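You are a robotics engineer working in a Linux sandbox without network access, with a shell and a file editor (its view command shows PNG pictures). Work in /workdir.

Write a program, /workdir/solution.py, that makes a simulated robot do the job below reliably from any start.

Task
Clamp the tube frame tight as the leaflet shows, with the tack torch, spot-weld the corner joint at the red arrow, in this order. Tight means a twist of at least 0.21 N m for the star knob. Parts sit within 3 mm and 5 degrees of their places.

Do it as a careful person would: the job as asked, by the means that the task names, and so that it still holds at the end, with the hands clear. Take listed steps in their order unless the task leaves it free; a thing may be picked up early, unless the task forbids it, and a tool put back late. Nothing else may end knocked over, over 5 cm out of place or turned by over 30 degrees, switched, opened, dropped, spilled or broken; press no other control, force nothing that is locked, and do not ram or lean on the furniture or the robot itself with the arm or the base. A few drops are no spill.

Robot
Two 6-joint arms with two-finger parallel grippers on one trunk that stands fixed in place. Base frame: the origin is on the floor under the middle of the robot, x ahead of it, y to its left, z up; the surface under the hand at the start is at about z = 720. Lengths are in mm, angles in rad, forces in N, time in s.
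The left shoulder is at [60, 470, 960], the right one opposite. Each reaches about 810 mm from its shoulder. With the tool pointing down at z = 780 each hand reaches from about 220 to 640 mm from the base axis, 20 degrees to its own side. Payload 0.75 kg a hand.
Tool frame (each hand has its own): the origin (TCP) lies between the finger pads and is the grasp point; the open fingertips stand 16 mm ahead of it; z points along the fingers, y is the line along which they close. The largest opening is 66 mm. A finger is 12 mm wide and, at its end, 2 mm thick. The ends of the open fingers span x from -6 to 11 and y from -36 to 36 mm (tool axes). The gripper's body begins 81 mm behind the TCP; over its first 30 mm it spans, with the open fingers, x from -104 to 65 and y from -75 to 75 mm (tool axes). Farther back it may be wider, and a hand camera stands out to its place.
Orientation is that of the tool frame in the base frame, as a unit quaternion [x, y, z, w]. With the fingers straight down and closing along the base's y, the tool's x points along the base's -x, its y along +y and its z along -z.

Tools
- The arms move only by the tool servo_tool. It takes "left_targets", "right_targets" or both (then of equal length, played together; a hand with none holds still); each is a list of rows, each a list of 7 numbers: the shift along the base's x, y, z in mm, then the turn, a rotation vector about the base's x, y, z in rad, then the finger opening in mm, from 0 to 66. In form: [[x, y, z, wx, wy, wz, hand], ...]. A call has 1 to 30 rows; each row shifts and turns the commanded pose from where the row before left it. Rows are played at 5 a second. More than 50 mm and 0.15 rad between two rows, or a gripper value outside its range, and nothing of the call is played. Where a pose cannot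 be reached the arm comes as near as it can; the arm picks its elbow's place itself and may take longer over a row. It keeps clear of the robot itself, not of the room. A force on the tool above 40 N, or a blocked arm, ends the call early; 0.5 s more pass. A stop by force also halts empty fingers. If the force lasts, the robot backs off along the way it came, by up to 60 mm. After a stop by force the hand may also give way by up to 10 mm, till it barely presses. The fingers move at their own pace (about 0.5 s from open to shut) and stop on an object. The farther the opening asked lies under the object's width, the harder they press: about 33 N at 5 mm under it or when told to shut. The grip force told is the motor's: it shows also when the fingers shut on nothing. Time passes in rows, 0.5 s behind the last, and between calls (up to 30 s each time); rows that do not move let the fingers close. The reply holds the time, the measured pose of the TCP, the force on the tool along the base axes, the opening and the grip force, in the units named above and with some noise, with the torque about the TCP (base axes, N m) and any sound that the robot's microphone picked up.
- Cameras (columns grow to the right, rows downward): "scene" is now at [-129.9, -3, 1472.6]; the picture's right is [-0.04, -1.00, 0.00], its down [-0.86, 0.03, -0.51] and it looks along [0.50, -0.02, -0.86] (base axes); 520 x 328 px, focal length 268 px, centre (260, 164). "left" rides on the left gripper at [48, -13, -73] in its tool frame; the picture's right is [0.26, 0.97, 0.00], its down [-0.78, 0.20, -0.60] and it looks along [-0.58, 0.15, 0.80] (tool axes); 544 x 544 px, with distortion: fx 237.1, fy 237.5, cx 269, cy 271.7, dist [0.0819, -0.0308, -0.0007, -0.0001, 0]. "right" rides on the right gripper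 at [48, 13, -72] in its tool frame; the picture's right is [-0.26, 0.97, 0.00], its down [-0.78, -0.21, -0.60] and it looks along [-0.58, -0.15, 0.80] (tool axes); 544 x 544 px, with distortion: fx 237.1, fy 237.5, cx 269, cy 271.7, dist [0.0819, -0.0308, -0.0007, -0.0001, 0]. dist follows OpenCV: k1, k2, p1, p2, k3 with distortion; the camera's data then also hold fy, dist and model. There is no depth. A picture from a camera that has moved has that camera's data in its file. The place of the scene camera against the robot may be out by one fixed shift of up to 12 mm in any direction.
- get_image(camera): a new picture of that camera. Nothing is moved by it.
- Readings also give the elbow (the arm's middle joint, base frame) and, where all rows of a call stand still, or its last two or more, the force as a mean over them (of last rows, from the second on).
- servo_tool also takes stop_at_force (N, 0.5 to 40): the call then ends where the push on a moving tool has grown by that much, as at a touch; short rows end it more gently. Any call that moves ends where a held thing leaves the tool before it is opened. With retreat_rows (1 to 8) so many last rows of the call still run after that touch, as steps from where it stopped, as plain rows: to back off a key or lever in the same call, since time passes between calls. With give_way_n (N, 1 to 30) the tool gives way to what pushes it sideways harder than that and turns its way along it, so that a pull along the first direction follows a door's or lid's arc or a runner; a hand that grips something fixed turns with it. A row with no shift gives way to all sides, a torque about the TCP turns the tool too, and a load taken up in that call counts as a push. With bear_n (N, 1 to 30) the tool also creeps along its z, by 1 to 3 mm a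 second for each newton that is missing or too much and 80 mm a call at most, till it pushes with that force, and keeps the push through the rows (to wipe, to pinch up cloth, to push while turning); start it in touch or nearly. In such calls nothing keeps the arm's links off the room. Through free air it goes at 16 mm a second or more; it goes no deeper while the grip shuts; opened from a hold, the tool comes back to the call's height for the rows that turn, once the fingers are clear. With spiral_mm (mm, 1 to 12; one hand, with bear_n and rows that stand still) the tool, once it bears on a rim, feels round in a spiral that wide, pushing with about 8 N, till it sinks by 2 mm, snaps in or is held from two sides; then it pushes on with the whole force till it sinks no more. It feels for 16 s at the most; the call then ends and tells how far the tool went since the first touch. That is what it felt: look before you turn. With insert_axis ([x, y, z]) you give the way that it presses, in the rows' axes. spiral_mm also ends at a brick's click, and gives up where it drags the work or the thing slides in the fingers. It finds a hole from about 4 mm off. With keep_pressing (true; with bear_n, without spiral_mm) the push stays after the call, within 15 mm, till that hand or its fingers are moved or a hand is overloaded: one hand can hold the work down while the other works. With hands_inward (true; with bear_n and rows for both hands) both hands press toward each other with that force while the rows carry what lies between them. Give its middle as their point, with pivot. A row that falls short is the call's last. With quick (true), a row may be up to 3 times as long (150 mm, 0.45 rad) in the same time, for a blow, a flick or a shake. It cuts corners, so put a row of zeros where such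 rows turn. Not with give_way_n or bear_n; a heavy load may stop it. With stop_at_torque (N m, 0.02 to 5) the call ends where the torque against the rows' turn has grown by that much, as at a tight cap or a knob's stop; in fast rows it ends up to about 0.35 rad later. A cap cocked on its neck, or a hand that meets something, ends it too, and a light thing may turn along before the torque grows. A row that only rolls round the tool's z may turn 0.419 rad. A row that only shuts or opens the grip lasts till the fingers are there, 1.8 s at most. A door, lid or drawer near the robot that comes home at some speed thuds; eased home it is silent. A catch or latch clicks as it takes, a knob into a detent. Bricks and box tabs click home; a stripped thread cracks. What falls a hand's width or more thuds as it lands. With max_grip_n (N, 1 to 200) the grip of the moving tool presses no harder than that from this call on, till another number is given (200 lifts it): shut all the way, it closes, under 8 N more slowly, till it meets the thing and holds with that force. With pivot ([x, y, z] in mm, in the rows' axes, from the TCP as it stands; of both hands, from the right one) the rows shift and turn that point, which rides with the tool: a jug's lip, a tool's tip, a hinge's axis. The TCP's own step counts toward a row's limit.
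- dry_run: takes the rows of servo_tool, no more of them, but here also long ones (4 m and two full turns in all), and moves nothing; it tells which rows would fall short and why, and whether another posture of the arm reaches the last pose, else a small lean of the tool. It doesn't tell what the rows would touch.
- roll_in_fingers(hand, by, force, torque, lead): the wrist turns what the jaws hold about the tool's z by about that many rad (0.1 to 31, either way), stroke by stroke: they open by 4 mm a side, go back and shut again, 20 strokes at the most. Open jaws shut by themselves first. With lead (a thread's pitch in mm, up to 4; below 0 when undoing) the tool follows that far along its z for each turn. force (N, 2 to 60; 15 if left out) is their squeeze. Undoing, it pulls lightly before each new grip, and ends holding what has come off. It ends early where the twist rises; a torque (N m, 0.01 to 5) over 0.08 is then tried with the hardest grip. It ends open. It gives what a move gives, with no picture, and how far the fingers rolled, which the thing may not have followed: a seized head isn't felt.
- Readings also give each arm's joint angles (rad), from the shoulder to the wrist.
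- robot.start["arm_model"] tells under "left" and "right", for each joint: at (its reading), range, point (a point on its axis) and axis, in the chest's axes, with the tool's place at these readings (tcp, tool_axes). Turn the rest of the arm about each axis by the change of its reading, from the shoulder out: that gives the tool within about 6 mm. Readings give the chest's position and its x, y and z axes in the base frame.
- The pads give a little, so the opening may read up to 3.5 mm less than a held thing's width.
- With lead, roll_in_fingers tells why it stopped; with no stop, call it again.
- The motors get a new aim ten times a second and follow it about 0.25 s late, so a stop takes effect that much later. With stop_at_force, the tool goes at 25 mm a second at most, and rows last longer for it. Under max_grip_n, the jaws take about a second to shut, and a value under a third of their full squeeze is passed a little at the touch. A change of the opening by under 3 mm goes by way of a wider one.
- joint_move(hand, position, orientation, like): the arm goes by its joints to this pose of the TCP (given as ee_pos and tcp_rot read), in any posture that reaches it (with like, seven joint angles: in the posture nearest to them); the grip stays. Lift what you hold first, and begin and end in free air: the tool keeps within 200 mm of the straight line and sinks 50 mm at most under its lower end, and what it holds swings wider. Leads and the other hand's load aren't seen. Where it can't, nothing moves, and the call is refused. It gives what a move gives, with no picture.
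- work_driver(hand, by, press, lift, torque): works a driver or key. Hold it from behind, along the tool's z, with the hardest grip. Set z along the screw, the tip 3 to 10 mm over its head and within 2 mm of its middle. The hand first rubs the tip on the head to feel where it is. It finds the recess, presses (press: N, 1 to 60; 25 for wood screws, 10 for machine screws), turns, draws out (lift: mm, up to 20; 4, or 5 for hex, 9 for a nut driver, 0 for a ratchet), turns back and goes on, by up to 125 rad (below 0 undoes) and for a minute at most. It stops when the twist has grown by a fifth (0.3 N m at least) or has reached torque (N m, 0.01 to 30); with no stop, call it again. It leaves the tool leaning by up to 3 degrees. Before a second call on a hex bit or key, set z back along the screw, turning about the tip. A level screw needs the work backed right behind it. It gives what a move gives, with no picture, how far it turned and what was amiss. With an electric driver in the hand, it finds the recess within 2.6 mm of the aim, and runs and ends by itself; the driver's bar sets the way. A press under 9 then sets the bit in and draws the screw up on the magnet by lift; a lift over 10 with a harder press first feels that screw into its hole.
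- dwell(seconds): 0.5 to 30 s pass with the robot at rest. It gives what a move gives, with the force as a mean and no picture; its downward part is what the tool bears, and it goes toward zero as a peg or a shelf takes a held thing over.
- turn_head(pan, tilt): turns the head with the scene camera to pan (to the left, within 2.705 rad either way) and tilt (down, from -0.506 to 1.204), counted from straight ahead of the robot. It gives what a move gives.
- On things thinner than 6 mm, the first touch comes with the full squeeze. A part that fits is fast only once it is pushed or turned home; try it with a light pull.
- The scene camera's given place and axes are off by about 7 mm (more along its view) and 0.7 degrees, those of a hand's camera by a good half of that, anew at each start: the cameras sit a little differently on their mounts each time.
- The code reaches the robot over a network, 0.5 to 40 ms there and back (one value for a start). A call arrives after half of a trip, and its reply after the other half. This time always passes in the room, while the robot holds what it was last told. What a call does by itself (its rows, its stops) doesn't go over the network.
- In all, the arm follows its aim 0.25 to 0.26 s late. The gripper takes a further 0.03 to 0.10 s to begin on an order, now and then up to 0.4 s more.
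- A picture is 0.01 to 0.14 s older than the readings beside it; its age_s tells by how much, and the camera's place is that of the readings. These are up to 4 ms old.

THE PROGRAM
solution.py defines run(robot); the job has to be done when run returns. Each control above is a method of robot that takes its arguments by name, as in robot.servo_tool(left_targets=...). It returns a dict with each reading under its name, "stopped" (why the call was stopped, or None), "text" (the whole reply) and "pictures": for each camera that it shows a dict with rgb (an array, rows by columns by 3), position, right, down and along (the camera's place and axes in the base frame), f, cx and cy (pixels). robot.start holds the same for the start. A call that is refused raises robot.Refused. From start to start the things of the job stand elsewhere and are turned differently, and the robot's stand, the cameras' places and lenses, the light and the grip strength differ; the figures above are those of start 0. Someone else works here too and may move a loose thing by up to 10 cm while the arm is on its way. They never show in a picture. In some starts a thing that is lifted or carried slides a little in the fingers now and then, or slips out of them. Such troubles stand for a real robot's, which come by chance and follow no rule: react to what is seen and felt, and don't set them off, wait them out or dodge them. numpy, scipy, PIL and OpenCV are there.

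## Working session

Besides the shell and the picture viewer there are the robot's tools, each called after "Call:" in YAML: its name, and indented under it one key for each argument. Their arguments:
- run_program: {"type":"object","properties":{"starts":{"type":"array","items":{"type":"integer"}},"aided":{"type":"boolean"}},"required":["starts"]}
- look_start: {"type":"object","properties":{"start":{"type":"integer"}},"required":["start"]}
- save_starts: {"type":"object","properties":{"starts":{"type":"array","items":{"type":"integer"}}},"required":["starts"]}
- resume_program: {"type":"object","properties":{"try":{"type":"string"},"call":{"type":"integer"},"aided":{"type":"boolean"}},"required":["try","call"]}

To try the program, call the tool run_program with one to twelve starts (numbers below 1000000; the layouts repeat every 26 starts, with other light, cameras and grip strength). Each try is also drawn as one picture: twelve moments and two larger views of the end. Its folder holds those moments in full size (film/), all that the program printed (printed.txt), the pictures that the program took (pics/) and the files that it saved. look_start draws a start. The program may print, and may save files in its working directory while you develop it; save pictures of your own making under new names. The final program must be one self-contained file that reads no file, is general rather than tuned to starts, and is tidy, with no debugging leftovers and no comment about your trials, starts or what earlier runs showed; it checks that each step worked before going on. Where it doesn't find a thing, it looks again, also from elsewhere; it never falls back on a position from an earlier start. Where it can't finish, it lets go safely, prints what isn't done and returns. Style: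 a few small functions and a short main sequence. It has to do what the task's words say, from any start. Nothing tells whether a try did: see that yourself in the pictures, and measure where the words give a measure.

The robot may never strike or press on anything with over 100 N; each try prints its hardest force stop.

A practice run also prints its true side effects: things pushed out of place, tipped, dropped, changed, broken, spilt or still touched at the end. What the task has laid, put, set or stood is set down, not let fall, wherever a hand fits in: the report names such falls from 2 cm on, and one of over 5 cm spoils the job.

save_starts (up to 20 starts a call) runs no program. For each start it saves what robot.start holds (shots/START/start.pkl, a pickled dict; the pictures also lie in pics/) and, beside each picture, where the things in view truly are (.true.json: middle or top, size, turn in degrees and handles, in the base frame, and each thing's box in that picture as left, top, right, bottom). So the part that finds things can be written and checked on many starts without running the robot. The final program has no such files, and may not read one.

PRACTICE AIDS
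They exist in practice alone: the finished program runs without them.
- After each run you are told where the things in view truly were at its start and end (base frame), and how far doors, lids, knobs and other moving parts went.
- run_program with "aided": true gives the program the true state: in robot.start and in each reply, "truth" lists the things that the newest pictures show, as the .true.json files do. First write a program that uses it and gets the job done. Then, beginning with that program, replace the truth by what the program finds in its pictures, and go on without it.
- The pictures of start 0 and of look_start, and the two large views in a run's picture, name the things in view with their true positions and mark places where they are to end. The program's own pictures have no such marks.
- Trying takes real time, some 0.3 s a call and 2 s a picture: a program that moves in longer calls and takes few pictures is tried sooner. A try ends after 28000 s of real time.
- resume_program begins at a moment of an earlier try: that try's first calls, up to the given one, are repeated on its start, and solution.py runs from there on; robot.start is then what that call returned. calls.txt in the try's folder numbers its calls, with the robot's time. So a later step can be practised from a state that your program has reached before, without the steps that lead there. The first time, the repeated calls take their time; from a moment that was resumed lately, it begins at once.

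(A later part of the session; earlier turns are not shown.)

```bash
cd /workdir; cat src/f_cell.py src/g_fit.py
```

```text
# ---------------------------------------------------------------- the work cell

SCENE_ERROR = np.array([10, 10, 10, 0.012, 0.012, 0.012])
UNCALIBRATED = np.array([15, 15, 15, 0.06, 0.06, 0.06])
CALIBRATED = np.array([1.5, 1.5, 1.5, 0.005, 0.005, 0.005])
ASKEW, SLIDE, FAR_SLIDE, PULLED_BY_LEAD = np.array([(1, 1, 0.3, 0.002, 0.01, 0.01), (1, 0.03, 0.7, 0.001, 0.03, 0.0007),
                                                    (3, 0.3, 1.5, 0.002, 0.08, 0.003), (0, 0.5, 0, 0.01, 0, 0.04)])
JIG_VIEWS = ((-170, 0, 200, 0, 0), (-110, 70, 110, -25, -10), (-110, -70, 110, 25, -10), (-60, 0, 80, 0, 20),
             (-40, -50, 90, 70, 15), (0, 0, 120, 130, 25), (20, 0, 90, 160, 25), (-130, 0, 75, 0, 0),
             (-40, 50, 90, -70, 15), (0, 0, 120, -130, 25))
SPOTS = list(np.array([(-90, -340), (-90, -500), (80, -310), (100, -520), (220, -400), (200, -220), (-165, -170),
                       (-165, 0), (0, -110), (0, 90), (180, -50), (-110, 270), (100, 270), (-110, 450), (100, 450)]))


class Cell:
    """The bench as the robot knows it."""

    def __init__(self, robot):
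        self.robot, self.parts, self.gone = robot, [], []
        self.arms = self.left, self.right = [Arm(robot, side) for side in ("left", "right")]
        self.fixed, self.fixtures, self.joint, self.base = [], STUDS, None, np.eye(4)

    def covers(self, without=None):
        """What can hide other things from a camera."""
        return self.fixtures + [box for part in self.parts if part is not without for box in part.boxes]

    def obstacles(self, without=None):
        return self.fixed + self.covers(without)

    def other(self, arm):
        return self.right if arm is self.left else self.left

    def in_way_of(self, arm):
        return self.obstacles(arm.load) + carried(self.other(arm).pose, HAND_BOXES)

    def supports(self):
        return JIG + [part.box for part in self.parts if part.placed]

    def scene_picture(self):
        pic = Picture(self.robot.get_image(camera="scene")["pictures"]["scene"])
        pic.pose = self.base @ pic.read
        return pic

    def find_station(self):
        """Finds the jig, its arrow, the torch and START with the head's camera."""
        for arm in self.arms:
            arm.jump(arm.rest_pose())
            arm.parked = True
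        self.base = shift(z=TABLE - BENCH_HEIGHT)
        for pan, tilt in ((None, None), (0, 1.0), (-0.3, 0.9), (0.3, 0.9)):
            if pan is not None:
                self.robot.turn_head(pan=pan, tilt=tilt)
            pic = self.scene_picture()
            if match_blocks(pic, SCENE_ERROR) and track_jig(pic, SCENE_ERROR, reaches=(3, 2, 1.5)) is not None:
                self.joint, torch, button = find_joint(pic), find_torch(pic), find_button(pic)
                if self.joint is not None and torch and button:
                    break
        else:
            raise Failed("the jig with its arrow, the torch and START are not all to be seen")
        self.base, self.parts = pic.pose @ inv(pic.read), [torch]
        for arm in self.arms:
            arm.base = arm.fitted_base = arm.rough_base = self.base
        self.fixed = GROUND + SURROUNDINGS + carried(self.base, TRUNK)
        self.fixtures = STUDS + carried(torch.pose, STAND) + carried(button.pose, BUTTON_BOX)

    def calibrate(self, arm):
        self.make_room(arm)
        for view in JIG_VIEWS:
            self.travel(arm, arm.view_of((0, 0), *view))
            pic = arm.picture()
            if arm.views or match_blocks(pic, UNCALIBRATED):
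                spread = track_jig(pic, UNCALIBRATED)
                log("calib", arm.side, getattr(pic, "info", None), (pic.pose - arm.pose @ arm.mount)[:3, 3])  #DBG
                if spread is not None:
                    arm.calibrate(pic, spread)
        log("calibrated", arm.offsets * 1000, untwist(inv(arm.read_mount) @ arm.mount) * [1, 1, 1, 1000, 1000, 1000])  #DBG
        if len(arm.views) < 6:
            raise Failed(f"the {arm.side} camera does not see the jig well enough")

    def look(self, arm):
        """A picture from the hand. Where it shows the jig, it corrects the arm's pose."""
        base, arm.base = arm.base, arm.fitted_base
        pic = arm.picture()
        if track_jig(pic, CALIBRATED, self.covers(), (6, 3, 1.5)) is None:
            pic.pose = base @ inv(arm.base) @ pic.pose
        arm.base = pic.pose @ inv(arm.pose @ arm.mount) @ arm.base
        arm.place_load()
        self.robot.note(kind="look", side=arm.side, cam=pic.pose, tool=arm.pose, width=arm.width, mount=arm.mount, parts=[(p.kind, p.pose) for p in self.parts], load=self.parts.index(arm.load) if arm.load in self.parts else None, info=getattr(pic, "info", None))  #DBG
        return pic

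    def route(self, arm, goal, width):
        """Rows of joint values that lead to a pose over whatever is in the way, no higher than needed."""
        boxes, points = self.in_way_of(arm), hand_points(width)[::2]
        if arm.load:
            points = np.r_[points, apply(arm.hold, arm.load.points)]
        start, ways = arm.pose_at(arm.target), []
        wanted = min(18, *(clearance(apply(pose, points), boxes) - 2 for pose in (start, goal)))
        for height in np.arange(min(start[2, 3], goal[2, 3], 290), 300, 15):
            joints = arm.way_over(start, goal, height)
            ways.append((min(clearance(apply(arm.pose_at(q), points), boxes) for q in joints), joints))
            if ways[-1][0] >= wanted:
                return joints
        log("tight travel", max(way[0] for way in ways), wanted)  #DBG
        return max(ways, key=lambda way: way[0] // 2)[1]

    def travel(self, arm, goal, grip=None):
        """Moves to a pose; where the arm is stopped, it rises and sets out anew."""
        arm.grip = arm.grip if grip is None else grip
        for _ in range(3):
            if not arm.aim_known:
                arm.go(shift(z=40) @ arm.pose)
                arm.jump(arm.pose)
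            if arm.play(self.route(arm, goal, max(arm.width, arm.grip))):
                return
        raise Failed(f"the {arm.side} arm is blocked")

    def park(self, arm):
        if not arm.parked:
            arm.base = arm.fitted_base
            self.travel(arm, arm.rest_pose(), OPEN)
            arm.parked = True

    def make_room(self, arm):
        self.park(self.other(arm))

    def survey(self):
        """Checks that the loose parts lie where they did, and seeks the others: first where they got lost,
        then with the head's camera, then all over the bench."""
        self.let_go()
        pic = self.scene_picture()
        lost = [part for part in self.parts if part.lost]
        self.gone += lost
        self.parts = [part for part in self.parts if not part.lost]
        self.parts = [part for part in self.parts if part.kind not in BARS or not part.on_table
                      or fit_lying([pic], part, self.covers(part)) > 0.6]
        places = [part.pose[:2, 3] for part in lost]
        self.seek(places)
        self.gather([pic], 1.8)
        if self.missing("tack torch"):
            self.parts += filter(None, [find_torch(pic)])
        self.seek(sorted(SPOTS, key=lambda spot: min([norm(spot - place) for place in places] or [0])))
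        log("survey", [(p.kind[:3], *map(round, p.pose[:3, 3]), round(yaw_of(p.pose) / DEG)) for p in self.parts if not p.placed])  #DBG

    def gather(self, pics, least):
        """Adds the missing tubes, or the bar, as far as the pictures show them that clearly.
        Where one got lost, only two pictures count."""
        for kind in filter(self.missing, BARS):
            supports = JIG + [part.box for part in self.parts if part.kind in BARS]
            for part in find_bars(pics, kind, self.covers(), supports):
                known = any(overlap(part, other) for other in self.parts)
                void = len(pics) == 1 and self.was_lost(part)
                log("found", len(pics), kind, part.pose[:3, 3], round(part.score, 2), known, void, self.robot.truth(part)) if self.gone else 0  #DBG
                if part.score > least and self.missing(kind) and not known and not void:
                    self.parts.append(part)

    def was_lost(self, part):
        return any(norm(part.pose[:3, 3] - other.pose[:3, 3]) < 8 for other in self.gone)

    def view(self, spot, aside=0):
        """A hand's picture of a spot on the bench."""
        arm = self.right if spot[1] < 100 else self.left
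        self.make_room(arm)
        poses = [arm.view_of(spot, ahead, aside, 135, -aside / 3, 0) for ahead in range(-45, -300, -40)]
        self.travel(arm, next(pose for pose in [*poses, arm.rest_pose()] if self.free(arm, pose)), OPEN)
        return self.look(arm)

    def free(self, arm, pose, margin=8):
        return arm.spare_reach(pose) >= 0 and clearance(apply(pose, hand_points(OPEN)), self.in_way_of(arm)) > margin

    def seek(self, spots):
        """Looks at the spots in turn till all parts are known, and more closely at what may be a knob."""
        spots, doubtful = list(spots), []
        while spots and self.right.views and any(map(self.missing, (*BARS, "star knob"))):
            spot = spots.pop(0)
            pics = [self.view(spot, aside) for aside in ((-50, 50) if any(map(self.missing, BARS)) else (0,))]
            self.gather(pics, 1.0)
            for knob in find_knobs(pics[-1], (*spot, TABLE + 20), 220, self.supports()):
                at = knob.pose[:2, 3]
                if any(norm(at - part.pose[:2, 3]) < 28 for part in self.parts if part.kind == "star knob"):
                    continue
                log("knob?", spot, at, knob.score, self.robot.truth(knob))  #DBG
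                if knob.score > 14 and self.missing("star knob"):
                    self.parts.append(knob)
                elif self.missing("star knob") and all(norm(at - other) > 28 for other in doubtful):
                    doubtful.append(at)
                    spots.insert(0, at)

    def missing(self, kind):
        return COUNTS[kind] - sum(part.kind == kind for part in self.parts)

    def views(self, arm, stop, count):
        """Pictures of what lies at a stop, from above it; two are taken from both sides."""
        axis, pics = (stop.tool @ arm.mount)[:3, 2], []
        for aside in (0,) if count == 1 else (-35, 35, -70, 70, 0):
            for back in (-60 * axis + [0, 0, 45], -30 * axis + [0, 0, 60], [0, 0, 80], [0, 0, 30] + stop.away):
                pose = shift(*back) @ stop.tool @ shift(y=aside)
                if len(pics) < count and self.free(arm, pose):
                    self.travel(arm, pose, OPEN)
                    pics.append(self.look(arm))
                    break
        if not pics:
            self.travel(arm, shift(*stop.away) @ stop.tool, stop.opening)
        return pics or [self.look(arm)]

    def refind(self, pics, part):
        """Measures a lying part anew, and gives how it was moved. One that was lost here before may fit less well."""
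        before, fits = part.pose, []
        start = lay(part.kind, *before[:2, 3], yaw_of(before), []).pose if part.on_table else before
        ends, least = ("all", 0.4 if self.was_lost(part) else 0.65) if part.on_table else ("clear", 0.4)
        for along in (0, -6, 6, -12, 12):
            part.pose = start @ shift(x=along)
            fits.append((fit_lying(pics, part, self.covers(part), 8, 10, ends) - abs(along) / 200, part.pose))
        score, part.pose = max(fits, key=lambda fit: fit[0])
        log("refind", part.kind, np.array([f[0] for f in fits]), getattr(part, "info", None), untwist(inv(before) @ part.pose) * [1, 1, 1, 57, 57, 57], self.robot.truth(part))  #DBG
        if score < least:
            part.pose, part.lost = before, True
            raise Again(f"the {part.kind} is not where it was")
        return part.pose @ inv(before)

    def watch(self, arm):
        """Measures how the held part sits in the fingers. At first it may sit askew, later it may slide or swing."""
        pic, part, fresh = self.look(arm), arm.load, arm.first_hold is None
        before, best = arm.hold if fresh else arm.first_hold, 0.45
        usual = np.maximum(ASKEW if fresh else SLIDE, (part.kind == "tack torch") * PULLED_BY_LEAD)
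        far = [(np.maximum(usual, FAR_SLIDE), (16, 7, 3, 1.5), pitch) for pitch in (0, -7, 7, -14, 14)]
        for sigma, reaches, pitch in [(usual, (7, 3, 1.5), 0), *far]:
            part.pose = arm.pose @ shift(z=10) @ ry(pitch * DEG) @ shift(z=-10) @ before
            score = fit_box([pic], part, sigma, reaches, self.covers(part), "clear") - 0.12 * (sigma is not usual)
            log("watch", pitch, round(float(score), 2), getattr(part, "info", None), untwist(inv(arm.pose @ before) @ part.pose) * [1, 1, 1, 57, 57, 57], self.robot.truth(part)) if score > best else 0  #DBG
            if score > best:
                best, arm.hold = score, inv(arm.pose) @ part.pose
                arm.first_hold = arm.hold if fresh or sigma is not usual else arm.first_hold
            if best > 0.6:
                break
        arm.place_load()

    def take(self, leg, part):
        """Picks a part up, after checking from close by that it still lies there."""
        arm, stop = leg.arm, leg.take
        self.make_room(arm)
        tool = self.refind(self.views(arm, stop, 1 if part.on_table else 2), part) @ stop.tool
        self.travel(arm, shift(*stop.away) @ tool, stop.opening)
        tool = self.refind([self.look(arm)], part) @ tool
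        arm.settle(shift(*0.8 * stop.away) @ tool, (4, 1.5, 4))
        if not arm.settle(tool, (3, 1.5, 2)):
            arm.go(shift(*stop.away) @ tool)
            raise Again(f"the fingers did not get down to the {part.kind}")
        lying = inv(arm.pose) @ part.pose
        arm.set_grip(0, 1)
        log("gripped", arm.width, untwist(inv(tool) @ arm.pose)[:3], arm.reply[arm.side + "_gripper_force"])  #DBG
        if not -6.5 < arm.width - 2 * part.half[1] < 9:
            part.lost = True
            arm.set_grip(stop.opening, 1)
            arm.go(shift(*stop.away) @ tool)
            raise Again(f"the fingers missed the {part.kind}")
        arm.load, arm.hold, arm.first_hold = part, inv(leg.grasp), None
        arm.hold[[0, 2], 3] = lying[[0, 2], 3]
        arm.way_back = arm.base, Leg(arm, leg.grasp, None, Stop(0, tool, stop.away, stop.opening), 0)
        arm.go(shift(*stop.away) @ tool, pace=8)
        self.watch(arm)

    def steer(self, arm, pose, tolerance, limit=10.0):
        """Lowers the held part to a pose, again and again till its ends are within the tolerances along its axes."""
        for attempt in range(8):
            arm.go(shift(z=7) @ pose @ inv(arm.hold), pose @ inv(arm.hold))
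            if not attempt:
                self.watch(arm)
            error = abs(arm.load.off(pose))
            log("steer", arm.load.off(pose).ravel())  #DBG
            if (error < np.array(tolerance) * (1 + attempt / 8)).all():
                return
            if attempt > 2 and error.max() > limit:
                raise Again(f"the {arm.load.kind} does not get to its place as it is held")

    def release(self, arm, stop):
        arm.relax()
        part, arm.load = arm.load, None
        arm.set_grip(stop.opening, 1)
        arm.go(shift(*stop.away) @ arm.pose, pace=8)
        return part

    def set_down(self, leg):
        """Lays the held part on a rest."""
        arm, pose = leg.arm, leg.leave.tool @ inv(leg.grasp)
        self.travel(arm, shift(*leg.leave.away) @ pose @ inv(arm.hold))
        self.steer(arm, shift(z=leg.leave.away[2] / 2) @ pose, (3, 2, 5), np.inf)
        arm.go(shift(z=-4) @ pose @ inv(arm.hold), pace=4, free=False)
        self.release(arm, leg.leave).pose = pose

    def put_back(self, arm):
        """Lays the held part where it was taken from."""
        arm.base, leg = arm.way_back
        self.set_down(leg)

    def rests(self, part):
        others = [other.box for other in self.parts if other is not part and not other.placed]
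        return rests_for(part, self.supports(), STUDS + others)

    def choose(self, kind, goal):
        """A loose part of this kind, its next carry, and whether that ends at the goal."""
        for arm in self.arms:
            arm.base = arm.fitted_base
        loose, plans = [part for part in self.parts if part.kind == kind and not part.placed], []
        loose.sort(key=lambda part: norm(part.pose[:2, 3] - goal[:2, 3]) - 40 * part.pose[2, 3])
        for part in loose:
            plan = plan_leg(self.arms, part, goal, self.rests(part), self.obstacles(part))
            plans += [(part, *plan)] if plan else []
            if not part.on_table and not plan:
                self.shove(part, goal)
            if plan and (plan[0].cost < 20 or not part.on_table):
                return plans[-1]
        if plans:
            return min(plans, key=lambda plan: plan[1].cost)
        for part in loose:
            self.shove(part, goal)
        raise Again(f"no {kind} is within reach")

    def shove(self, part, goal):
        """Pushes a part that the fingers cannot get at to where they can, if there is a way."""
        boxes = self.obstacles(part)
        for moved, (arm, tools) in shoves(self.arms, part, self.supports(), boxes):
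            if plan_leg(self.arms, moved, goal, self.rests(moved), boxes):
                log("SHOVE", part.kind, part.pose[:3, 3], moved.pose[:3, 3], arm.side, tools[1][:3, 2])  #DBG
                self.make_room(arm)
                self.travel(arm, tools[0], 0)
                self.look(arm)
                if arm.settle(tools[1], (2, 2, 2)):
                    arm.go(tools[2], pace=4, free=False)
                arm.go(tools[3] @ inv(tools[2]) @ arm.pose)
                part.pose, part.lost = moved.pose, True
                raise Again(f"the {part.kind} had to be pushed clear")

    def lay_flat(self, leg, part):
        """Lays a tube that is held across its corners on a rest, where it falls on a face."""
        stops = [best_stop(leg.arm, part, leg.grasp, equal_poses(part, rest), rest, self.obstacles(part))
                 for rest in self.rests(part)]
        leg.leave = min(filter(None, stops), key=lambda stop: stop.cost, default=leg.leave)
        self.set_down(leg)

    def bring(self, kind, goal, fit):
        """Sees to it that a part of this kind is at the goal, where `fit` puts it in. Gives the part."""
        for part in self.parts:
            if part.placed and norm(part.pose[:3, 3] - goal[:3, 3]) < 12:
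                return part
        for _ in range(4):
            part, leg, last = self.choose(kind, goal)
            log("LEG", kind, goal[:2, 3], "from", part.pose[:3, 3].round(), leg.arm.side, "s", (leg.grasp @ FINGERTIP)[0, 3].round(), "lean", (np.arcsin(leg.grasp[0, 2]) / DEG).round(), "cost", np.array([leg.cost, leg.take.cost, leg.leave.cost]), last or (leg.leave.tool @ inv(leg.grasp))[:3, 3])  #DBG
            self.take(leg, part)
            if not last:
                self.set_down(leg)
            elif leg.arm.width > 2 * part.half[1] + 2.5:
                self.lay_flat(leg, part)
            else:
                fit(self, leg)
                part.pose, part.placed = goal, True
                return part
        raise Again(f"the {kind} does not get to its place")

    def let_go(self):
        """Puts back what a hand holds, and takes both hands out of the way."""
        for arm in self.arms:
            if arm.load:
                self.make_room(arm)
                self.put_back(arm)
        for arm in self.arms:
            self.park(arm)

    def persist(self, step, *details):
        """Does a step. After a trouble it looks over the bench and begins the step anew."""
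        for attempt in range(10):
            try:
                if attempt:
                    self.survey()
                return step(self, *details)
            except Again as trouble:
                print(f"Looking again: {trouble}.")
                log("AGAIN", trouble)  #DBG
        raise Failed("too many troubles")


# ---------------------------------------------------------------- fitting the tubes

def tipped(seat, part, end, along, height, slope):
    """The part's pose with one end that far along and above its seat, and the other end `slope` mm higher."""
    corner = shift(end * part.half[0], 0, -part.half[2])
    return seat @ shift(end * along, 0, height) @ corner @ ry(end * slope / (2 * part.half[0])) @ inv(corner)


def lower(cell, arm, seat, rim, tolerance, tries):
    """Aligns the held part just above what stands `rim` mm over its seat and lowers it past that.
    Where it lands on top, it is lifted and tried again, later also a little aside. Gives whether it got past."""
    for attempt in range(tries):
        aim = seat @ shift(*circle(7)[3 * attempt % 7] * max(attempt - 3, 0) / 6)
        cell.steer(arm, shift(z=rim + 5) @ aim, tolerance)
        arm.go(shift(z=rim - 9) @ aim @ inv(arm.hold), pace=3, free=False)
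        log("lowered", arm.load.off(seat).ravel())  #DBG
        if arm.load.off(seat)[:, 2].mean() < rim - 3.5:
            return True
    return False


def work_in(arm, seat, wiggle):
    """Where the held part rests on an edge, wiggles it by these shifts till it drops; then pushes it lightly home."""
    for aside in wiggle:
        log("wiggle", arm.load.off(seat).ravel())  #DBG
        if arm.load.off(seat)[:, 2].mean() < 4:
            break
        arm.go(seat @ shift(*aside, -1) @ inv(arm.hold), pace=2, free=False)
    for arm.push in (2, 5, 8):
        arm.go(seat @ inv(arm.hold), pace=3, free=False)
        log("press", arm.load.off(seat).ravel())  #DBG
        if arm.load.off(seat)[:, 2].mean() < 1.2:
            break
    arm.push = 0


def insert_tube(cell, leg):
    """Dips one end between the neighbours, slides it up to one of them, and lowers the other end."""
    arm, seat = leg.arm, leg.leave.tool @ inv(leg.grasp)
    tube = arm.load
    rim = BLOCK_TOP if tube.kind == "long tube" else 20.0
    end = max((-1, 1), key=lambda end: min(arm.spare_reach(tipped(seat, tube, end, 0, rim, 10) @ leg.grasp), 25))
    for attempt in range(4):
        inside, against = -6 - attempt, 3.5 + attempt
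        cell.travel(arm, shift(z=rim + 20) @ seat @ shift(x=18) @ inv(arm.hold))
        cell.watch(arm)
        cell.steer(arm, tipped(seat, tube, end, inside, rim + 8, 10), (2.5, 1.5, 4.0))
        steps = ((inside, rim - 8, 10), (against, rim - 8, 10), (against - 1, rim - 9, 0), (0, -1, 0))
        arm.go(*(tipped(seat, tube, end, *step) @ inv(arm.hold) for step in steps), pace=3, free=False)
        back = -np.sign(tube.off(seat)[:, 1].mean())
        work_in(arm, seat, [(0, back * aside) for aside in (3, 6, -3, -6)])
        cell.watch(arm)
        log("in?", tube.off(seat).ravel())  #DBG
        if tube.off(seat)[:, 2].mean() < 3.5 and tube.off(seat)[:, 2].max() < 6.5:
            break
        arm.go(shift(z=rim + 10) @ seat @ inv(arm.hold), pace=5)
    check_seat(cell, leg, seat)


def check_seat(cell, leg, seat):
    """Lets go of the part, and looks whether it is in its seat."""
    part = cell.release(leg.arm, leg.leave)
    pics, guess = cell.views(leg.arm, leg.leave, 2), part.pose
    sigma = np.array([0.01, 1.5, 3, 1e-5, 3 / part.half[0], 1.5 / part.half[0]])
    for part.pose, reaches in ((seat, (6, 3, 1.5)), (guess, (16, 7, 3, 1.5))):
        score = fit_box(pics, part, sigma, reaches, cell.covers(part), "none")
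        log("check", round(float(score), 2), getattr(part, "info", None), part.off(seat).ravel(), cell.robot.truth(part))  #DBG
        if score > 0.55:
            break
    part.lost = score < 0.4
    if part.lost or abs(part.off(seat)[:, 1]).max() > 2.2 or part.off(seat)[:, 2].max() > 3.6:
        raise Again(f"the {part.kind} is not in its seat")


def insert_bar(cell, leg):
    """Lowers the bar's holes over both studs, and wiggles it where it catches on them."""
    arm, seat = leg.arm, leg.leave.tool @ inv(leg.grasp)
    rim = STUD_TOP - 20
    cell.travel(arm, shift(z=rim + 15) @ seat @ inv(arm.hold))
    cell.watch(arm)
    for _ in range(3):
        lower(cell, arm, seat, rim, (1.2, 1.2, 3), 12)
        cell.watch(arm)
        if (arm.load.off(seat)[:, 2] < rim - 2).all():
            break
    else:
        raise Again("the bar does not go over the studs")
    work_in(arm, seat, [(0, 0), *6 * circle(7)[3 * np.arange(11) % 7]])
    check_seat(cell, leg, seat)
```

```bash
cd /workdir; cat src/c_parts.py src/h_knob.py src/i_torch.py src/z_main.py
```

```text
# ---------------------------------------------------------------- parts

SIZES = {"long tube": (320, 20, 20), "cross tube": (159, 20, 20), "short tube": (79, 20, 20),
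         "clamp bar": (320, 25, 10), "star knob": (32, 32, 20),
         "tack torch": (134, 32, 36), "nozzle": (46, 17, 17), "start button": (26, 26, 16)}
COUNTS = {"long tube": 2, "cross tube": 4, "short tube": 6, "clamp bar": 1, "star knob": 2, "tack torch": 1}
HOLE, RING, FILLETED = 5.0, 6.0, (1, 0.985, 0.91)
BARS = ("clamp bar", "long tube", "cross tube", "short tube")
MAP = np.arange(-290, 340, 2.5), np.arange(-595, 595, 2.5)
NOZZLE = shift(-155.5, 0, -57.5) @ ry(-57 * DEG) @ shift(x=23)
TORCH_ENDS = [span(-130, -65, -7, 7, -11, 8), (NOZZLE @ shift(x=6), np.array([29, 8, 8])), span(65, 110, -9, 9, -9, 9)]
TORCH_HEIGHT, BUTTON_HEIGHT = 90.2, 33.0
BALL = np.array([(a * c, a * s, b) for a, b in circle(16) for c, s in circle(16)[:8]])
ROUNDED = {"tack torch": np.concatenate([corner + 6.5 * BALL for corner in grid((-60.5, 60.5), (-9.5, 9.5), (-11.5, 11.5))]),
           "nozzle": np.array([(x, *r * way) for x, r in ((-23, 6.3), (-12, 8.3), (23, 8.5)) for way in circle(32)])}


class Part:
    """A part as a box about its middle, with x along its length."""

    def __init__(self, kind, pose):
        self.kind, self.pose, self.half = kind, pose, np.array(SIZES[kind]) / 2
        self.score, self.placed, self.lost = 0.0, False, False
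        self.points = np.concatenate([apply(inner, box_points(half, 8)) for inner, half in self.shape])
        if kind == "star knob":
            self.points = self.points[norm(self.points[:, :2], axis=1) < 17.5]

    @property
    def shape(self):
        return [(np.eye(4), self.half), *(TORCH_ENDS if self.kind == "tack torch" else ())]

    @property
    def box(self):
        return self.pose, self.half * ([0.9, 0.9, 1] if self.kind == "star knob" else 1)

    @property
    def boxes(self):
        return [self.box] + carried(self.pose, self.shape[1:])

    @property
    def on_table(self):
        return self.pose[2, 3] - self.half[2] < TABLE + 2.5

    def off(self, pose):
        """How far the lower edges of both ends lie from where they would in that pose, along its axes."""
        ends = self.half * [[-1, 0, -1], [1, 0, -1]]
        return apply(inv(pose) @ self.pose, ends) - ends


def box_points(half, spacing):
    """Points on the faces of a box."""
    points = grid(*(np.linspace(-h, h, int(2 * h / spacing) + 2) for h in half))
    return points[(abs(points) >= np.array(half) - 1e-6).any(1)]


def distance_to(box, points):
    """Signed distances of points from a box."""
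    out = abs(apply(inv(box[0]), points)) - box[1]
    return norm(np.maximum(out, 0), axis=-1) + np.minimum(out.max(-1), 0)


def paint_of(pic, kind):
    """A picture in which parts of this kind are bright: by their metal, colour or brass ring."""
    red, green, blue = cv2.split(pic.rgb)
    if kind == "star knob":
        return red - np.median(((red + 1) / (blue + 1))[(pic.grey > 25) & (pic.hidden == 0)]) * blue
    if kind == "nozzle":
        return 300 * (red - green) / (red + green + 60)
    return {"clamp bar": red - green + 40, "tack torch": blue - red}.get(kind, pic.rgb.min(2))


def rim(x, z, radius, outward):
    return [[(x + radius * u, radius * v, z), (-v, u, 0), (outward * u, outward * v, 0)] for u, v in circle(24)]


def silhouette(points, eye):
    """Edge samples round a convex body as the eye sees it."""
    seen = (points - eye) @ np.linalg.svd(eye[None])[2].T
    hull = points[cv2.convexHull((seen[:, 1:] / seen[:, :1]).astype(np.float32), returnPoints=False)[:, 0]]
    hull = np.r_[hull, hull[:1]]
    way = np.r_[0, np.cumsum(norm(np.diff(hull, axis=0), axis=1))]
    ring = np.array([np.interp(np.arange(0, way[-1], 2.0), way, column) for column in hull.T]).T
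    along = np.roll(ring, -1, 0) - np.roll(ring, 1, 0)
    out = np.cross(along, ring - eye)
    out *= np.sign((out * ring).sum(1, keepdims=True)) / norm(out, axis=1, keepdims=True)
    return np.stack([ring, along / norm(along, axis=1, keepdims=True), out], 1)


def box_edges(part, eye):
    """Edge samples of the top face, its holes and the feet of the faces turned to the eye (in the part's frame),
    the edge that each belongs to, and for each edge how many pixels it may seem to lie off."""
    a, b, c = part.half
    if part.kind == "star knob":
        return np.array(rim(0, c, RING, 1)), np.full(24, 4), np.ones(6)
    if part.kind in ROUNDED:
        edges = silhouette(ROUNDED[part.kind], eye)
        edges = edges[edges[:, 0, 0] < a - 2] if part.kind == "nozzle" else edges
        return edges, np.where(abs(edges[:, 2, 0]) > 0.3, 5, 4), np.full(6, 0.3)
    edges = outline(rectangle(-a, a, -b, b, c), 3.0, 2.5)
    group = np.round(np.arctan2(edges[:, 2, 1], edges[:, 2, 0]) / (np.pi / 2)).astype(int) % 4
    edges[group % 2 == 1, 0] *= FILLETED if "tube" in part.kind else 1
    turned = np.array([eye[0] - a, eye[1] - b, -eye[0] - a, -eye[1] - b])
    side = turned[group] > np.where(group % 2, 6, 25)
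    foot = edges[side] * [1, 1, -1] - [[0, 0, 0], [0, 0, 0], [0, 0, 1]]
    holes = rim(-100, c, HOLE, -1) + rim(100, c, HOLE, -1) if part.kind == "clamp bar" and norm(eye) < 500 else []
    blur = np.r_[np.where(turned > -2, 1.0, 0.2), 1.0, 1.0]
    return np.array([*edges, *foot, *holes]), np.r_[group, 5 - group[side] % 2, [5] * len(holes)].astype(int), blur


class Outline:
    """The edges of a part as one picture shows them."""

    def __init__(self, pic, part, boxes, ends):
        self.pic, self.view, self.field = pic, inv(pic.pose) @ part.pose, -paint_of(pic, part.kind)
        self.edges, self.group, blur = box_edges(part, inv(self.view)[:3, 3])
        self.blur = blur * min(pic.focal[0] / norm(self.view[:3, 3]) + 0.2, 1.5)
        self.end = np.isin(self.group, (0, 2, 5))
        eye, points = pic.pose[:3, 3], apply(part.pose, self.edges[:, 0])
        blend = behind(eye, eye + 4 * (points - eye), [(pose, half + 4) for pose, half in boxes if "tube" in part.kind])
        self.clear = ~behind(eye, points, boxes) & ~(self.end & {"all": False, "clear": blend, "none": True}[ends])

    def search(self, x, reach):
        at, self.normal = edge_pixels(self.pic, self.view @ twist(x), self.edges)
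        self.found, height = find_steps(self.field, at, self.normal, reach)
        self.shown = self.clear & self.pic.shows(at + 2 * self.normal) & self.pic.shows(at - 2 * self.normal)
        self.weight = np.sqrt(np.clip(height / 40, 0, 1)) * (self.shown & (height > 7))

    def errors(self, x, bias):
        off = self.pic.pixels(apply(self.view @ twist(x), self.edges[:, 0])) - self.found
        return ((off * self.normal).sum(1) - bias[self.group]) * self.weight


def fit_box(pics, part, sigma, reaches, boxes=(), ends="all"):
    """Moves a part, within sigma along and about its own axes, onto its edges in the pictures; of its ends
    "all", "none" or those count that stand "clear" of the boxes behind them.
    Gives the share of its visible edges that were found: that of its sides or of its ends, if less."""
    outlines, x = [Outline(pic, part, boxes, ends) for pic in pics], np.zeros(6 + 6 * len(pics))

    def errors(x):
        return np.concatenate([o.errors(x[:6], bias) for o, bias in zip(outlines, x[6:].reshape(-1, 6))])

    def every(name):
        return np.concatenate([getattr(o, name) for o in outlines])

    for reach in reaches:
        for o in outlines:
            o.search(x[:6], reach)
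        if np.count_nonzero(every("weight")) < 12:
            return 0.0
        x, _ = solve(errors, x, np.r_[sigma, every("blur")], max(reach / 5, 0.4))
    good, shown, end = abs(errors(x)) < 0.9 * every("weight"), every("shown"), every("end")
    part.pose = part.pose @ twist(x[:6])
    part.info = (int((shown & ~end).sum()), int((good & ~end).sum()), int((shown & end).sum()), int((good & end).sum()))  #DBG
    sides, tips = ((good & which).sum() / (shown & which).sum() if (shown & which).sum() > 3 else 0.6 for which in (~end, end))
    return min(sides, 1.4 * tips)


def on_bench(points):
    """Which points lie on the bench, in front of the leaflet and the welder."""
    x, y = points[..., 0], points[..., 1]
    return (x > -285) & (x < np.where(y > 30, 265, 335)) & (abs(y) < 620)


def heights_under(points, supports):
    """The height of the topmost of these level boxes under each point."""
    heights = np.full(len(points), TABLE)
    for pose, half in supports:
        over = (abs(apply(inv(pose), points))[:, :2] <= half[:2]).all(1)
        heights[over] = np.maximum(heights[over], pose[2, 3] + half[2])
    return heights


def lay(kind, x, y, yaw, supports):
    """A part lying on what is there; it slants if that leaves its middle lower."""
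    part = Part(kind, flat(x, y, 0, yaw))
    points = part.points * [0.95, 0.5, 0]
    heights = heights_under(apply(part.pose, points), supports)
    slants = np.arange(-30, 30.1, 0.5) * DEG * (kind != "star knob")
    middles = (heights + np.sin(slants)[:, None] * points[:, 0]).max(1) + abs(slants)
    part.pose = flat(x, y, middles.min(), yaw) @ ry(slants[middles.argmin()]) @ shift(z=part.half[2])
    return part


def paint_map(pic, kind, height, boxes):
    """The bench from above at that height: 1 where the kind's paint shows, -1 where none does,
    and 0 where nothing is seen but one of the boxes or something wide and bright."""
    points, eye = grid(*MAP, [height]), pic.pose[:3, 3]
    pixels, bench = pic.project(points), on_bench(points)
    told = pic.shows(pixels) & bench
    told[told] = ~behind(eye, eye + 2 * (points[told] - eye), [(pose, half + 4) for pose, half in boxes])
    paint = sample(paint_of(pic, kind), pixels)
    paint = told * np.clip(1.4 * (paint / np.percentile(paint[told] if told.any() else 1, 45) - 2), -1, 1)
    paint, bright = (np.float32(values).reshape(len(MAP[0]), -1) for values in (paint, (paint > 0) | ~bench))
    return paint * (cv2.dilate(cv2.blur(bright, (31, 31)), np.ones((21, 21))) < 0.75)


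def guess_bars(pic, kind, height, boxes):
    """Where the picture shows strips as large as this kind's top, the best first: their ends' pixels and their match."""
    length, width, _ = np.array(SIZES[kind]) / 2
    paint, steps = paint_map(pic, kind, height, boxes), np.arange(-(length // 2.5) - 5, length // 2.5 + 6) * 2.5
    best, yaws = np.zeros_like(paint), np.zeros_like(paint)
    for yaw in np.arange(0, np.pi, 6 / length):
        along, aside, _ = abs(apply(rz(-yaw), grid(steps, steps, [0]))).T.reshape(3, len(steps), -1)
        core, beyond = (along < length) & (aside < width - 3), (abs(along - length - 6) < 5) & (aside < width - 3)
        beside = (along < length) & (abs(aside - width - 5) < 3)
        core, beyond, beside = (mask / mask.sum() for mask in (core, beyond, beside))
        fill = cv2.filter2D(np.minimum(paint, 3 * paint), -1, core, borderType=cv2.BORDER_CONSTANT)
        match = (fill > 0.25) * (fill - cv2.filter2D(paint, -1, 0.3 * (beyond + beside), borderType=cv2.BORDER_CONSTANT))
        yaws[match > best], best = yaw, np.maximum(best, match)
    peaks = np.argwhere((best > 0.35) & (best >= cv2.dilate(best, np.ones((9, 9)))))
    for i, j in sorted(peaks, key=lambda at: -best[tuple(at)])[:12]:
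        yield pic.project(apply(flat(MAP[0][i], MAP[1][j], height, yaws[i, j]), [(-length, 0, 0), (length, 0, 0)])), best[i, j]


def lay_under(pic, kind, pixels, height, supports):
    """A part lying so that its top's ends, which are about that high, show at these pixels."""
    heights = np.full((2, 1), height)
    for _ in range(3):
        a, b = pic.on_plane(pixels, heights)
        part = lay(kind, *(a + b)[:2] / 2, np.arctan2(*(b - a)[1::-1]), supports)
        heights = apply(part.pose, part.half * [(-1, 0, 1), (1, 0, 1)])[:, 2:]
    return part


def overlap(a, b):
    return distance_to(a.box, apply(b.pose, box_points(b.half * [1, 0, 0], 8))).min() < 3


def fit_lying(pics, part, boxes, along=12, aside=10, ends="all"):
    """Moves a lying part that may be so many mm off onto its edges, and gives how well it fits.
    Two pictures also tell its height and slant."""
    reach = max(aside * pics[0].focal[0] / norm(part.pose[:3, 3] - pics[0].pose[:3, 3]), 3)
    uneven = 4.0 if len(pics) > 1 else 0.01
    sigma = np.array([along, aside, uneven, 1e-5, uneven / part.half[0], aside / 100])
    return fit_box(pics, part, sigma, (reach, max(reach / 2.5, 2), min(reach / 2, 2)), boxes, ends)


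def find_bars(pics, kind, boxes, supports):
    """The tubes or the bar that the pictures show besides the boxes, the clearest first."""
    found, thick = [], SIZES[kind][2]
    for pic, height in itertools.product(pics, (TABLE + thick, 12 + thick)):
        for pixels, match in guess_bars(pic, kind, height, boxes):
            for part in (lay_under(pic, kind, pixels, start, supports) for start in (height, height + 12)):
                fit = fit_lying(pics, part, boxes, ends="all" if part.on_table else "clear")
                part.score = fit + match - part.pose[2, 3] / 100
                found += [part] if fit > 0.45 and fit + match > 1.2 else []
    parts = []
    for part in sorted(found, key=lambda part: -part.score):
        if not any(overlap(part, other) for other in parts):
            parts.append(part)
    return parts


def find_torch(pic):
    """The torch in its stand, by its blue handle; None if the picture does not show it."""
    for patch in blobs(pic.blueness() > 0.12, 60):
        centre, size, angle = cv2.minAreaRect(pic.on_plane(patch, TORCH_HEIGHT)[:, :2].astype(np.float32))
        torch = Part("tack torch", flat(*centre, TORCH_HEIGHT, wrap((angle + 90 * (size[0] < size[1])) * DEG, np.pi)))
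        if 120 < max(size) < 190 and on_bench(torch.pose[:3, 3]):
            if fit_box([pic], torch, np.array([12, 12, 0.01, 1e-5, 1e-5, 0.1]), (4, 2, 1.5)) > 0.6:
                return torch


def find_button(pic):
    """The green START button; None if the picture does not show it."""
    red, green, blue = cv2.split(pic.rgb)
    for patch in sorted(blobs(green > 1.15 * np.maximum(red, blue) + 8, 5), key=len, reverse=True):
        centre = pic.on_plane(patch, BUTTON_HEIGHT).mean(0)
        if on_bench(centre):
            return Part("start button", shift(*centre))


def find_joint(pic):
    """The top of the frame's corner joint at the red arrow on the plate; None if no arrow shows."""
    points = grid(range(-134, 135, 2), range(-190, 191, 2), [0])
    red = points[sample(paint_of(pic, "nozzle"), pic.project(points)) > 55]
    return np.r_[np.sign(np.median(red[:, :2], 0)) * (80, 150), 20] if len(red) > 30 else None


def find_knobs(pic, centre, radius, supports):
    """The knobs whose brass rings show about a point, the clearest first."""
    steps = np.arange(-radius, radius + 1)
    pixels = pic.project(grid(steps, steps, [0]) + centre).reshape(len(steps), len(steps), 2)
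    brass = np.where(pic.shows(pixels), sample(paint_of(pic, "star knob"), pixels), 0).astype(np.float32)

    def moved(offset):
        return cv2.warpAffine(brass, np.c_[np.eye(2), offset], brass.shape)

    rises = [moved(4.9 * way) - np.maximum(moved(9.2 * way), brass) for way in circle(12)]
    score, knobs = np.partition(rises, 2, axis=0)[2], []
    for patch in blobs(score > 6, 1):
        v, u = patch[score[patch[:, 1], patch[:, 0]].argmax()]
        for height in (TABLE, 0, BLOCK_TOP, 20, 30):
            knob = lay("star knob", *pic.on_plane(pixels[u, v], height + 20)[:2], 0, supports)
            if knob.pose[2, 3] - 10 < height + 1:
                knob.score = score[u, v]
                knobs.append(knob)
                break
    return sorted(knobs, key=lambda knob: -knob.score)


# ---------------------------------------------------------------- the knobs

KNOB_STARTED, KNOB_HOME, KNOB_WIDTH, PITCH = 47.0, 40.0, 30.7, 1.25
SNUG, TIGHT, LEAST_SHARE, WRIST_FRICTION = 0.12, 0.35, 0.8, 0.08


def swing(arm, seat, grasp, start, end, hop=0.0):
    """Turns the hand about the stud; with open fingers it hops, so as to come down on its place."""
    shares = np.linspace(0, 1, int(abs(end - start) / 0.13) + 2)[1:]
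    poses = [shift(z=hop) @ seat @ rz(start + u * (end - start)) @ grasp for u in shares]
    poses += [seat @ rz(end) @ grasp] if hop else []
    return arm.play([arm.joints_for(pose) for pose in poses], free=hop > 0)


def start_knob(cell, leg):
    """Sets the knob on its stud and gives it a first turn. A light pull tells whether the thread has taken."""
    arm, seat = leg.arm, leg.leave.tool @ inv(leg.grasp)
    cell.travel(arm, shift(z=20) @ seat @ rz(STROKE / 2) @ inv(arm.hold))
    for attempt in range(16):
        aim = seat @ shift(*circle(7)[3 * attempt % 7] * np.clip(attempt - 1, 0, 9) / 4)
        cell.steer(arm, shift(z=8) @ aim @ rz(STROKE / 2), (1, 1, 3))
        arm.go(shift(z=-2) @ aim @ rz(STROKE / 2) @ inv(arm.hold), pace=3, free=False)
        log("set on", untwist(inv(seat) @ arm.load.pose)[:3], cell.robot.truth(arm.load))  #DBG
        swing(arm, shift(z=-2) @ aim, inv(arm.hold), STROKE / 2, -STROKE / 2)
        down = arm.pose
        arm.go(shift(z=10) @ down, pace=4, free=False)
        log("pulled", (arm.pose - down)[:3, 3], cell.robot.truth(arm.load))  #DBG
        if arm.pose[2, 3] - down[2, 3] < 4.5:
            cell.release(arm, leg.leave)
            return
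        swing(arm, shift(z=10) @ aim, inv(arm.hold), -STROKE / 2, STROKE / 2)
    raise Failed("the knob does not take on its stud")


def best_turn(cell, knob, haste):
    """The arm, grasp and stop for turning a knob on its stud, and half of their stroke.
    In haste a wide stroke counts, otherwise an upright hand, which holds best."""
    ways = []
    for arm, (_, grasp), half in itertools.product(cell.arms, grasps(knob), np.array([30, 45, 60, 75]) * DEG):
        arm.base = arm.fitted_base
        sweep = np.linspace(-half, half, 5)
        stop = best_stop(arm, knob, grasp, equal_poses(knob, knob.pose), knob.pose, cell.obstacles(knob), sweep)
        cost = 8 * grasp[0, 2] ** 2 + 3 / half if haste else 25 * grasp[0, 2] ** 2 + half
        ways += [(cost + stop.cost, arm, grasp, stop, half)] if stop else []
    if not ways:
        raise Failed("the knob is out of reach")
    return min(ways, key=lambda way: way[0])[1:]


def regrip(arm, seat, grasp, start, end):
    """Opens, turns the hand back and takes the knob anew. Gives whether it is in the fingers."""
    arm.set_grip(46, 1)
    for _ in range(4):
        if not swing(arm, seat, grasp, start, end, hop=6):
            break
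        start, off = end, apply(inv(seat @ rz(end)), (arm.pose @ inv(grasp))[:3, 3])
        if (abs(off) < (2.5, 3, 2.5)).all():
            arm.set_grip(0, 1)
            log("regrip", arm.width, off)  #DBG
            return abs(arm.width - KNOB_WIDTH) < 2.5
    return False


def turn_knob(cell, knob, twist):
    """Turns a knob down in steps till the wrist feels this twist against it; where the fingers slip first, a bit less."""
    arm, grasp, stop, half = best_turn(cell, knob, twist < TIGHT)
    seat, step = stop.tool @ inv(grasp), (15 if twist < TIGHT else 5) * DEG
    log("TURN", arm.side, "lean", np.arcsin(grasp[0, 2]) / DEG, "half", half / DEG)  #DBG
    cell.make_room(arm)
    cell.refind(cell.views(arm, stop, 1), knob)
    knob.pose = seat
    cell.travel(arm, shift(*stop.away) @ stop.tool, 46)
    cell.look(arm)
    arm.settle(shift(z=12) @ seat @ rz(half) @ grasp, (2, 2, 4))
    angle, gripped_at, reached = half, None, False
    for count in range(int(16 * np.pi / step)):
        if gripped_at is None or angle < -half + step / 2:
            start, angle = angle, half if angle < -half + 2.5 * step else angle
            if not regrip(arm, seat, grasp, start, angle):
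                break
            gripped_at = (arm.pose @ inv(grasp))[:2, 3]
        start, angle = angle, -half if seat[2, 3] > KNOB_HOME + 0.9 and twist < TIGHT else angle - step
        if not swing(arm, seat, grasp, start, angle):
            break
        seat[2, 3] = max(seat[2, 3] - PITCH * (start - angle) / (2 * np.pi), KNOB_HOME)
        felt, drift = (-arm.twist - WRIST_FRICTION) / abs(grasp[2, 2]), norm((arm.pose @ inv(grasp))[:2, 3] - gripped_at)
        log("   twist", round(felt, 2), arm.width, round(drift, 1), cell.robot.yaw(knob))  #DBG
        reached = felt > twist * max(1 - count / 100, LEAST_SHARE)
        if reached:
            break
        if drift > 4.5 or arm.width < KNOB_WIDTH - 1.6:
            gripped_at = None
    arm.set_grip(46, 1)
    arm.go(shift(*stop.away) @ arm.pose, pace=8)
    if not reached:
        raise Again("the knob is not tight yet")
    return felt


def clamp(cell, seat):
    """Sees to it that a knob sits on this stud and is tight."""
    knob = cell.bring("star knob", seat, start_knob)
    turn_knob(cell, knob, SNUG)
    print(f"The knob is tight at {turn_knob(cell, knob, TIGHT):.2f} N m.")


# ---------------------------------------------------------------- the weld

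TORCH_GRASP = shift(5, 0, -12) @ DOWN @ inv(FINGERTIP)
TORCH_TILT = ry(-20 * DEG) @ rx(10 * DEG)
STAND_OFF, SLACK_YAW = 11.3, 30 * DEG
TRIGGER_PUSH, UNDER = np.r_[8, np.linspace(15, 35, 14), 35, 35, 0], 10.0
MOUTH, TRIGGER = NOZZLE @ shift(x=-23), shift(-20, 4, -26)


def aimed(cell, yaw):
    """The torch's pose with its nozzle at the stand-off from the joint."""
    return flat(*cell.joint, yaw) @ TORCH_TILT @ shift(*-apply(MOUTH, (-STAND_OFF, 0, 0)))


def plan_tack(cell):
    """The least yaw of the torch at which the left fingertips reach under its trigger, and their pose on the torch."""
    pokes = [TRIGGER @ rz(slant * DEG) @ rx(90 * DEG) @ rz(np.pi) @ inv(FINGERTIP) for slant in range(-35, 11, 5)]
    for yaw in np.arange(26, 66) * DEG:
        spares = [min(cell.left.spare_reach(shift(z=-z) @ aimed(cell, yaw) @ poke @ shift(z=depth), SWIVEL)
                      for z, depth in ((0, 0), (UNDER, 7), (UNDER, -45))) for poke in pokes]
        if max(spares) > 0:
            return yaw, pokes[np.argmax(spares)]
    raise Failed("the trigger is not within reach")


def seen_off(pics, part, sigma, boxes=(), ends="all"):
    """The shift that takes a part to where the pictures show it."""
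    seen = Part(part.kind, part.pose)
    score = fit_box(pics, seen, np.r_[sigma, [1e-5] * 3], (16, 7, 3, 1.5), boxes, ends)
    log("seen", part.kind, round(float(score), 2), getattr(seen, "info", None), (seen.pose - part.pose)[:3, 3])  #DBG
    if score < 0.35:
        raise Again(f"the {part.kind} is not to be seen")
    return (seen.pose - part.pose)[:3, 3]


def nozzle_offset(cell):
    """By how much the nozzle lies off where the right arm takes it to be.
    The left hand sees it from two sides, and measures it against the tube under it."""
    left, pics = cell.left, []
    for asides in (range(-60, 91, 30), range(90, -61, -30)):
        poses = (left.view_of(cell.joint[:2], ahead, aside, 75, -aside / 4, 30)
                 for aside in asides for ahead in range(-60, -220, -20))
        pose = next((pose for pose in poses if pose[2, 3] < 100 and cell.free(left, pose, 25)), None)
        if pose is None:
            raise Failed("there is no room to look at the nozzle")
        cell.travel(left, pose, OPEN)
        pics.append(cell.look(left))
    cell.watch(cell.right)
    tube = min(cell.parts, key=lambda part: norm(part.pose[:3, 3] - cell.joint * [0, 1, 0.5]))
    level = seen_off(pics, tube, (0.1, 0.3, 2), cell.covers(tube), "none")
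    return seen_off(pics, Part("nozzle", cell.right.load.pose @ NOZZLE), (4, 4, 4)) - level


def has_bead(pic, joint):
    """Whether a shiny bead shows on the joint; bare tubes look the same all along their seam."""
    patch = sample(pic.grey, pic.project(grid(range(-9, 10), range(-5, 6), [-0.5]) + joint)).reshape(19, -1)
    log("bead", np.std(patch - np.median(patch, 1, keepdims=True)) / patch.mean())  #DBG
    return np.std(patch - np.median(patch, 1, keepdims=True)) > 0.06 * patch.mean()


def hold_still(cell, arm, pose):
    """Brings the torch's mouth to where it lies in this pose, and keeps it there."""
    for attempt in range(10):
        arm.go(shift(z=7) @ pose @ inv(arm.hold), pose @ inv(arm.hold))
        arm.relax()
        cell.watch(arm)
        miss = ((arm.load.pose - pose) @ MOUTH)[:3, 3]
        log("aim", miss)  #DBG
        if (abs(miss) < np.array([1.5, 1.5, 0.7]) * (1 + attempt / 9)).all():
            return True
    return False


def pull_trigger(arm, touch):
    """Pushes the trigger up for three seconds, slowly harder so that the torch stays put, and lets go."""
    rows = arm.rows_along(arm.straight([touch], 4))
    for arm.push in -TRIGGER_PUSH:
        rows += arm.rows_to(arm.target)
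    arm.send(rows + arm.rows_along(arm.straight([shift(z=-UNDER) @ touch], 8)))
    log("off", len(rows), (arm.pose - touch)[:3, 3], arm.robot.torch())  #DBG


def fire(cell):
    """Aims the held torch at the joint and pulls its trigger with the left hand."""
    left, right = cell.arms
    yaw, poke = plan_tack(cell)
    log("TACK", yaw / DEG)  #DBG
    above = shift(z=30) @ aimed(cell, min(yaw, SLACK_YAW))
    cell.travel(right, above @ inv(right.hold))
    cell.steer(right, shift(z=12) @ aimed(cell, yaw), (2.5, 2.5, 2.5))
    goal = shift(*-nozzle_offset(cell)) @ aimed(cell, yaw)
    touch = goal @ poke
    left.set_grip(0, 1)
    cell.travel(left, shift(z=-UNDER) @ touch @ shift(z=-45))
    cell.watch(right)
    touch = shift(*seen_off([cell.look(left)], right.load, (3, 2, 3))) @ touch
    if left.settle(shift(z=-UNDER) @ touch, (2.5, 2.5, 2.5)) and hold_still(cell, right, goal):
        pull_trigger(left, touch)
    left.go(shift(z=-UNDER) @ touch @ shift(z=-45), touch @ shift(z=-90))
    right.go(above @ inv(right.hold))
    cell.park(left)


def weld(cell):
    """Takes the torch, tacks the joint, puts the torch back in its stand and looks for the bead."""
    if cell.missing("tack torch"):
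        raise Again("the tack torch is not in its stand")
    torch = next(part for part in cell.parts if part.kind == "tack torch")
    cell.right.base = cell.right.fitted_base
    stop = Stop(0, torch.pose @ TORCH_GRASP, np.array([0, 0, 45.0]), 50)
    cell.take(Leg(cell.right, TORCH_GRASP, stop, None, 0), torch)
    fire(cell)
    cell.put_back(cell.right)
    if not has_bead(cell.view(cell.joint[:2]), cell.joint):
        raise Again("no bead shows on the joint")


# ---------------------------------------------------------------- the job

TUBE_SEATS = ([("long tube", flat(x, 0, 10, np.pi / 2)) for x in (-90, 90)]
              + [("cross tube", flat(0, y, 10)) for y in (-150, 150, -50, 50)]
              + [("short tube", flat(x, y, 10, np.pi / 2)) for y in (100, -100, 0) for x in (35, -35)])


def set_up(cell):
    cell.find_station()
    cell.survey()
    for arm in cell.arms:
        cell.calibrate(arm)
    cell.survey()


def lay_tubes(cell):
    for kind, seat in TUBE_SEATS:
        cell.persist(Cell.bring, kind, seat, insert_tube)
        cell.robot.checkpoint(cell)  #DBG


def lay_bar(cell):
    cell.persist(Cell.bring, "clamp bar", flat(0, 0, 25, np.pi / 2), insert_bar)
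    cell.robot.checkpoint(cell)  #DBG


def tighten_knobs(cell):
    for y in (100, -100):
        cell.persist(clamp, flat(0, y, KNOB_STARTED))
        cell.robot.checkpoint(cell)  #DBG


def tack_joint(cell):
    cell.persist(weld)


def job(cell):
    steps = [set_up, lay_tubes, lay_bar, tighten_knobs, tack_joint]
    try:
        while steps:
            steps[0](cell)
            steps.pop(0)
    except (Failed, cell.robot.Refused) as trouble:
        print(f"Stopped, as {trouble}. Not done:", ", ".join(step.__name__.replace("_", " ") for step in steps))
        import traceback; log(traceback.format_exc())  #DBG
    try:
        cell.let_go()
    except (Failed, cell.robot.Refused) as trouble:
        print(f"The hands are not clear, as {trouble}.")


def run(robot):
    import sys; sys.path.insert(0, "/workdir"); import dbg; return dbg.run(robot, globals())  #DBG
    job(Cell(robot))
```

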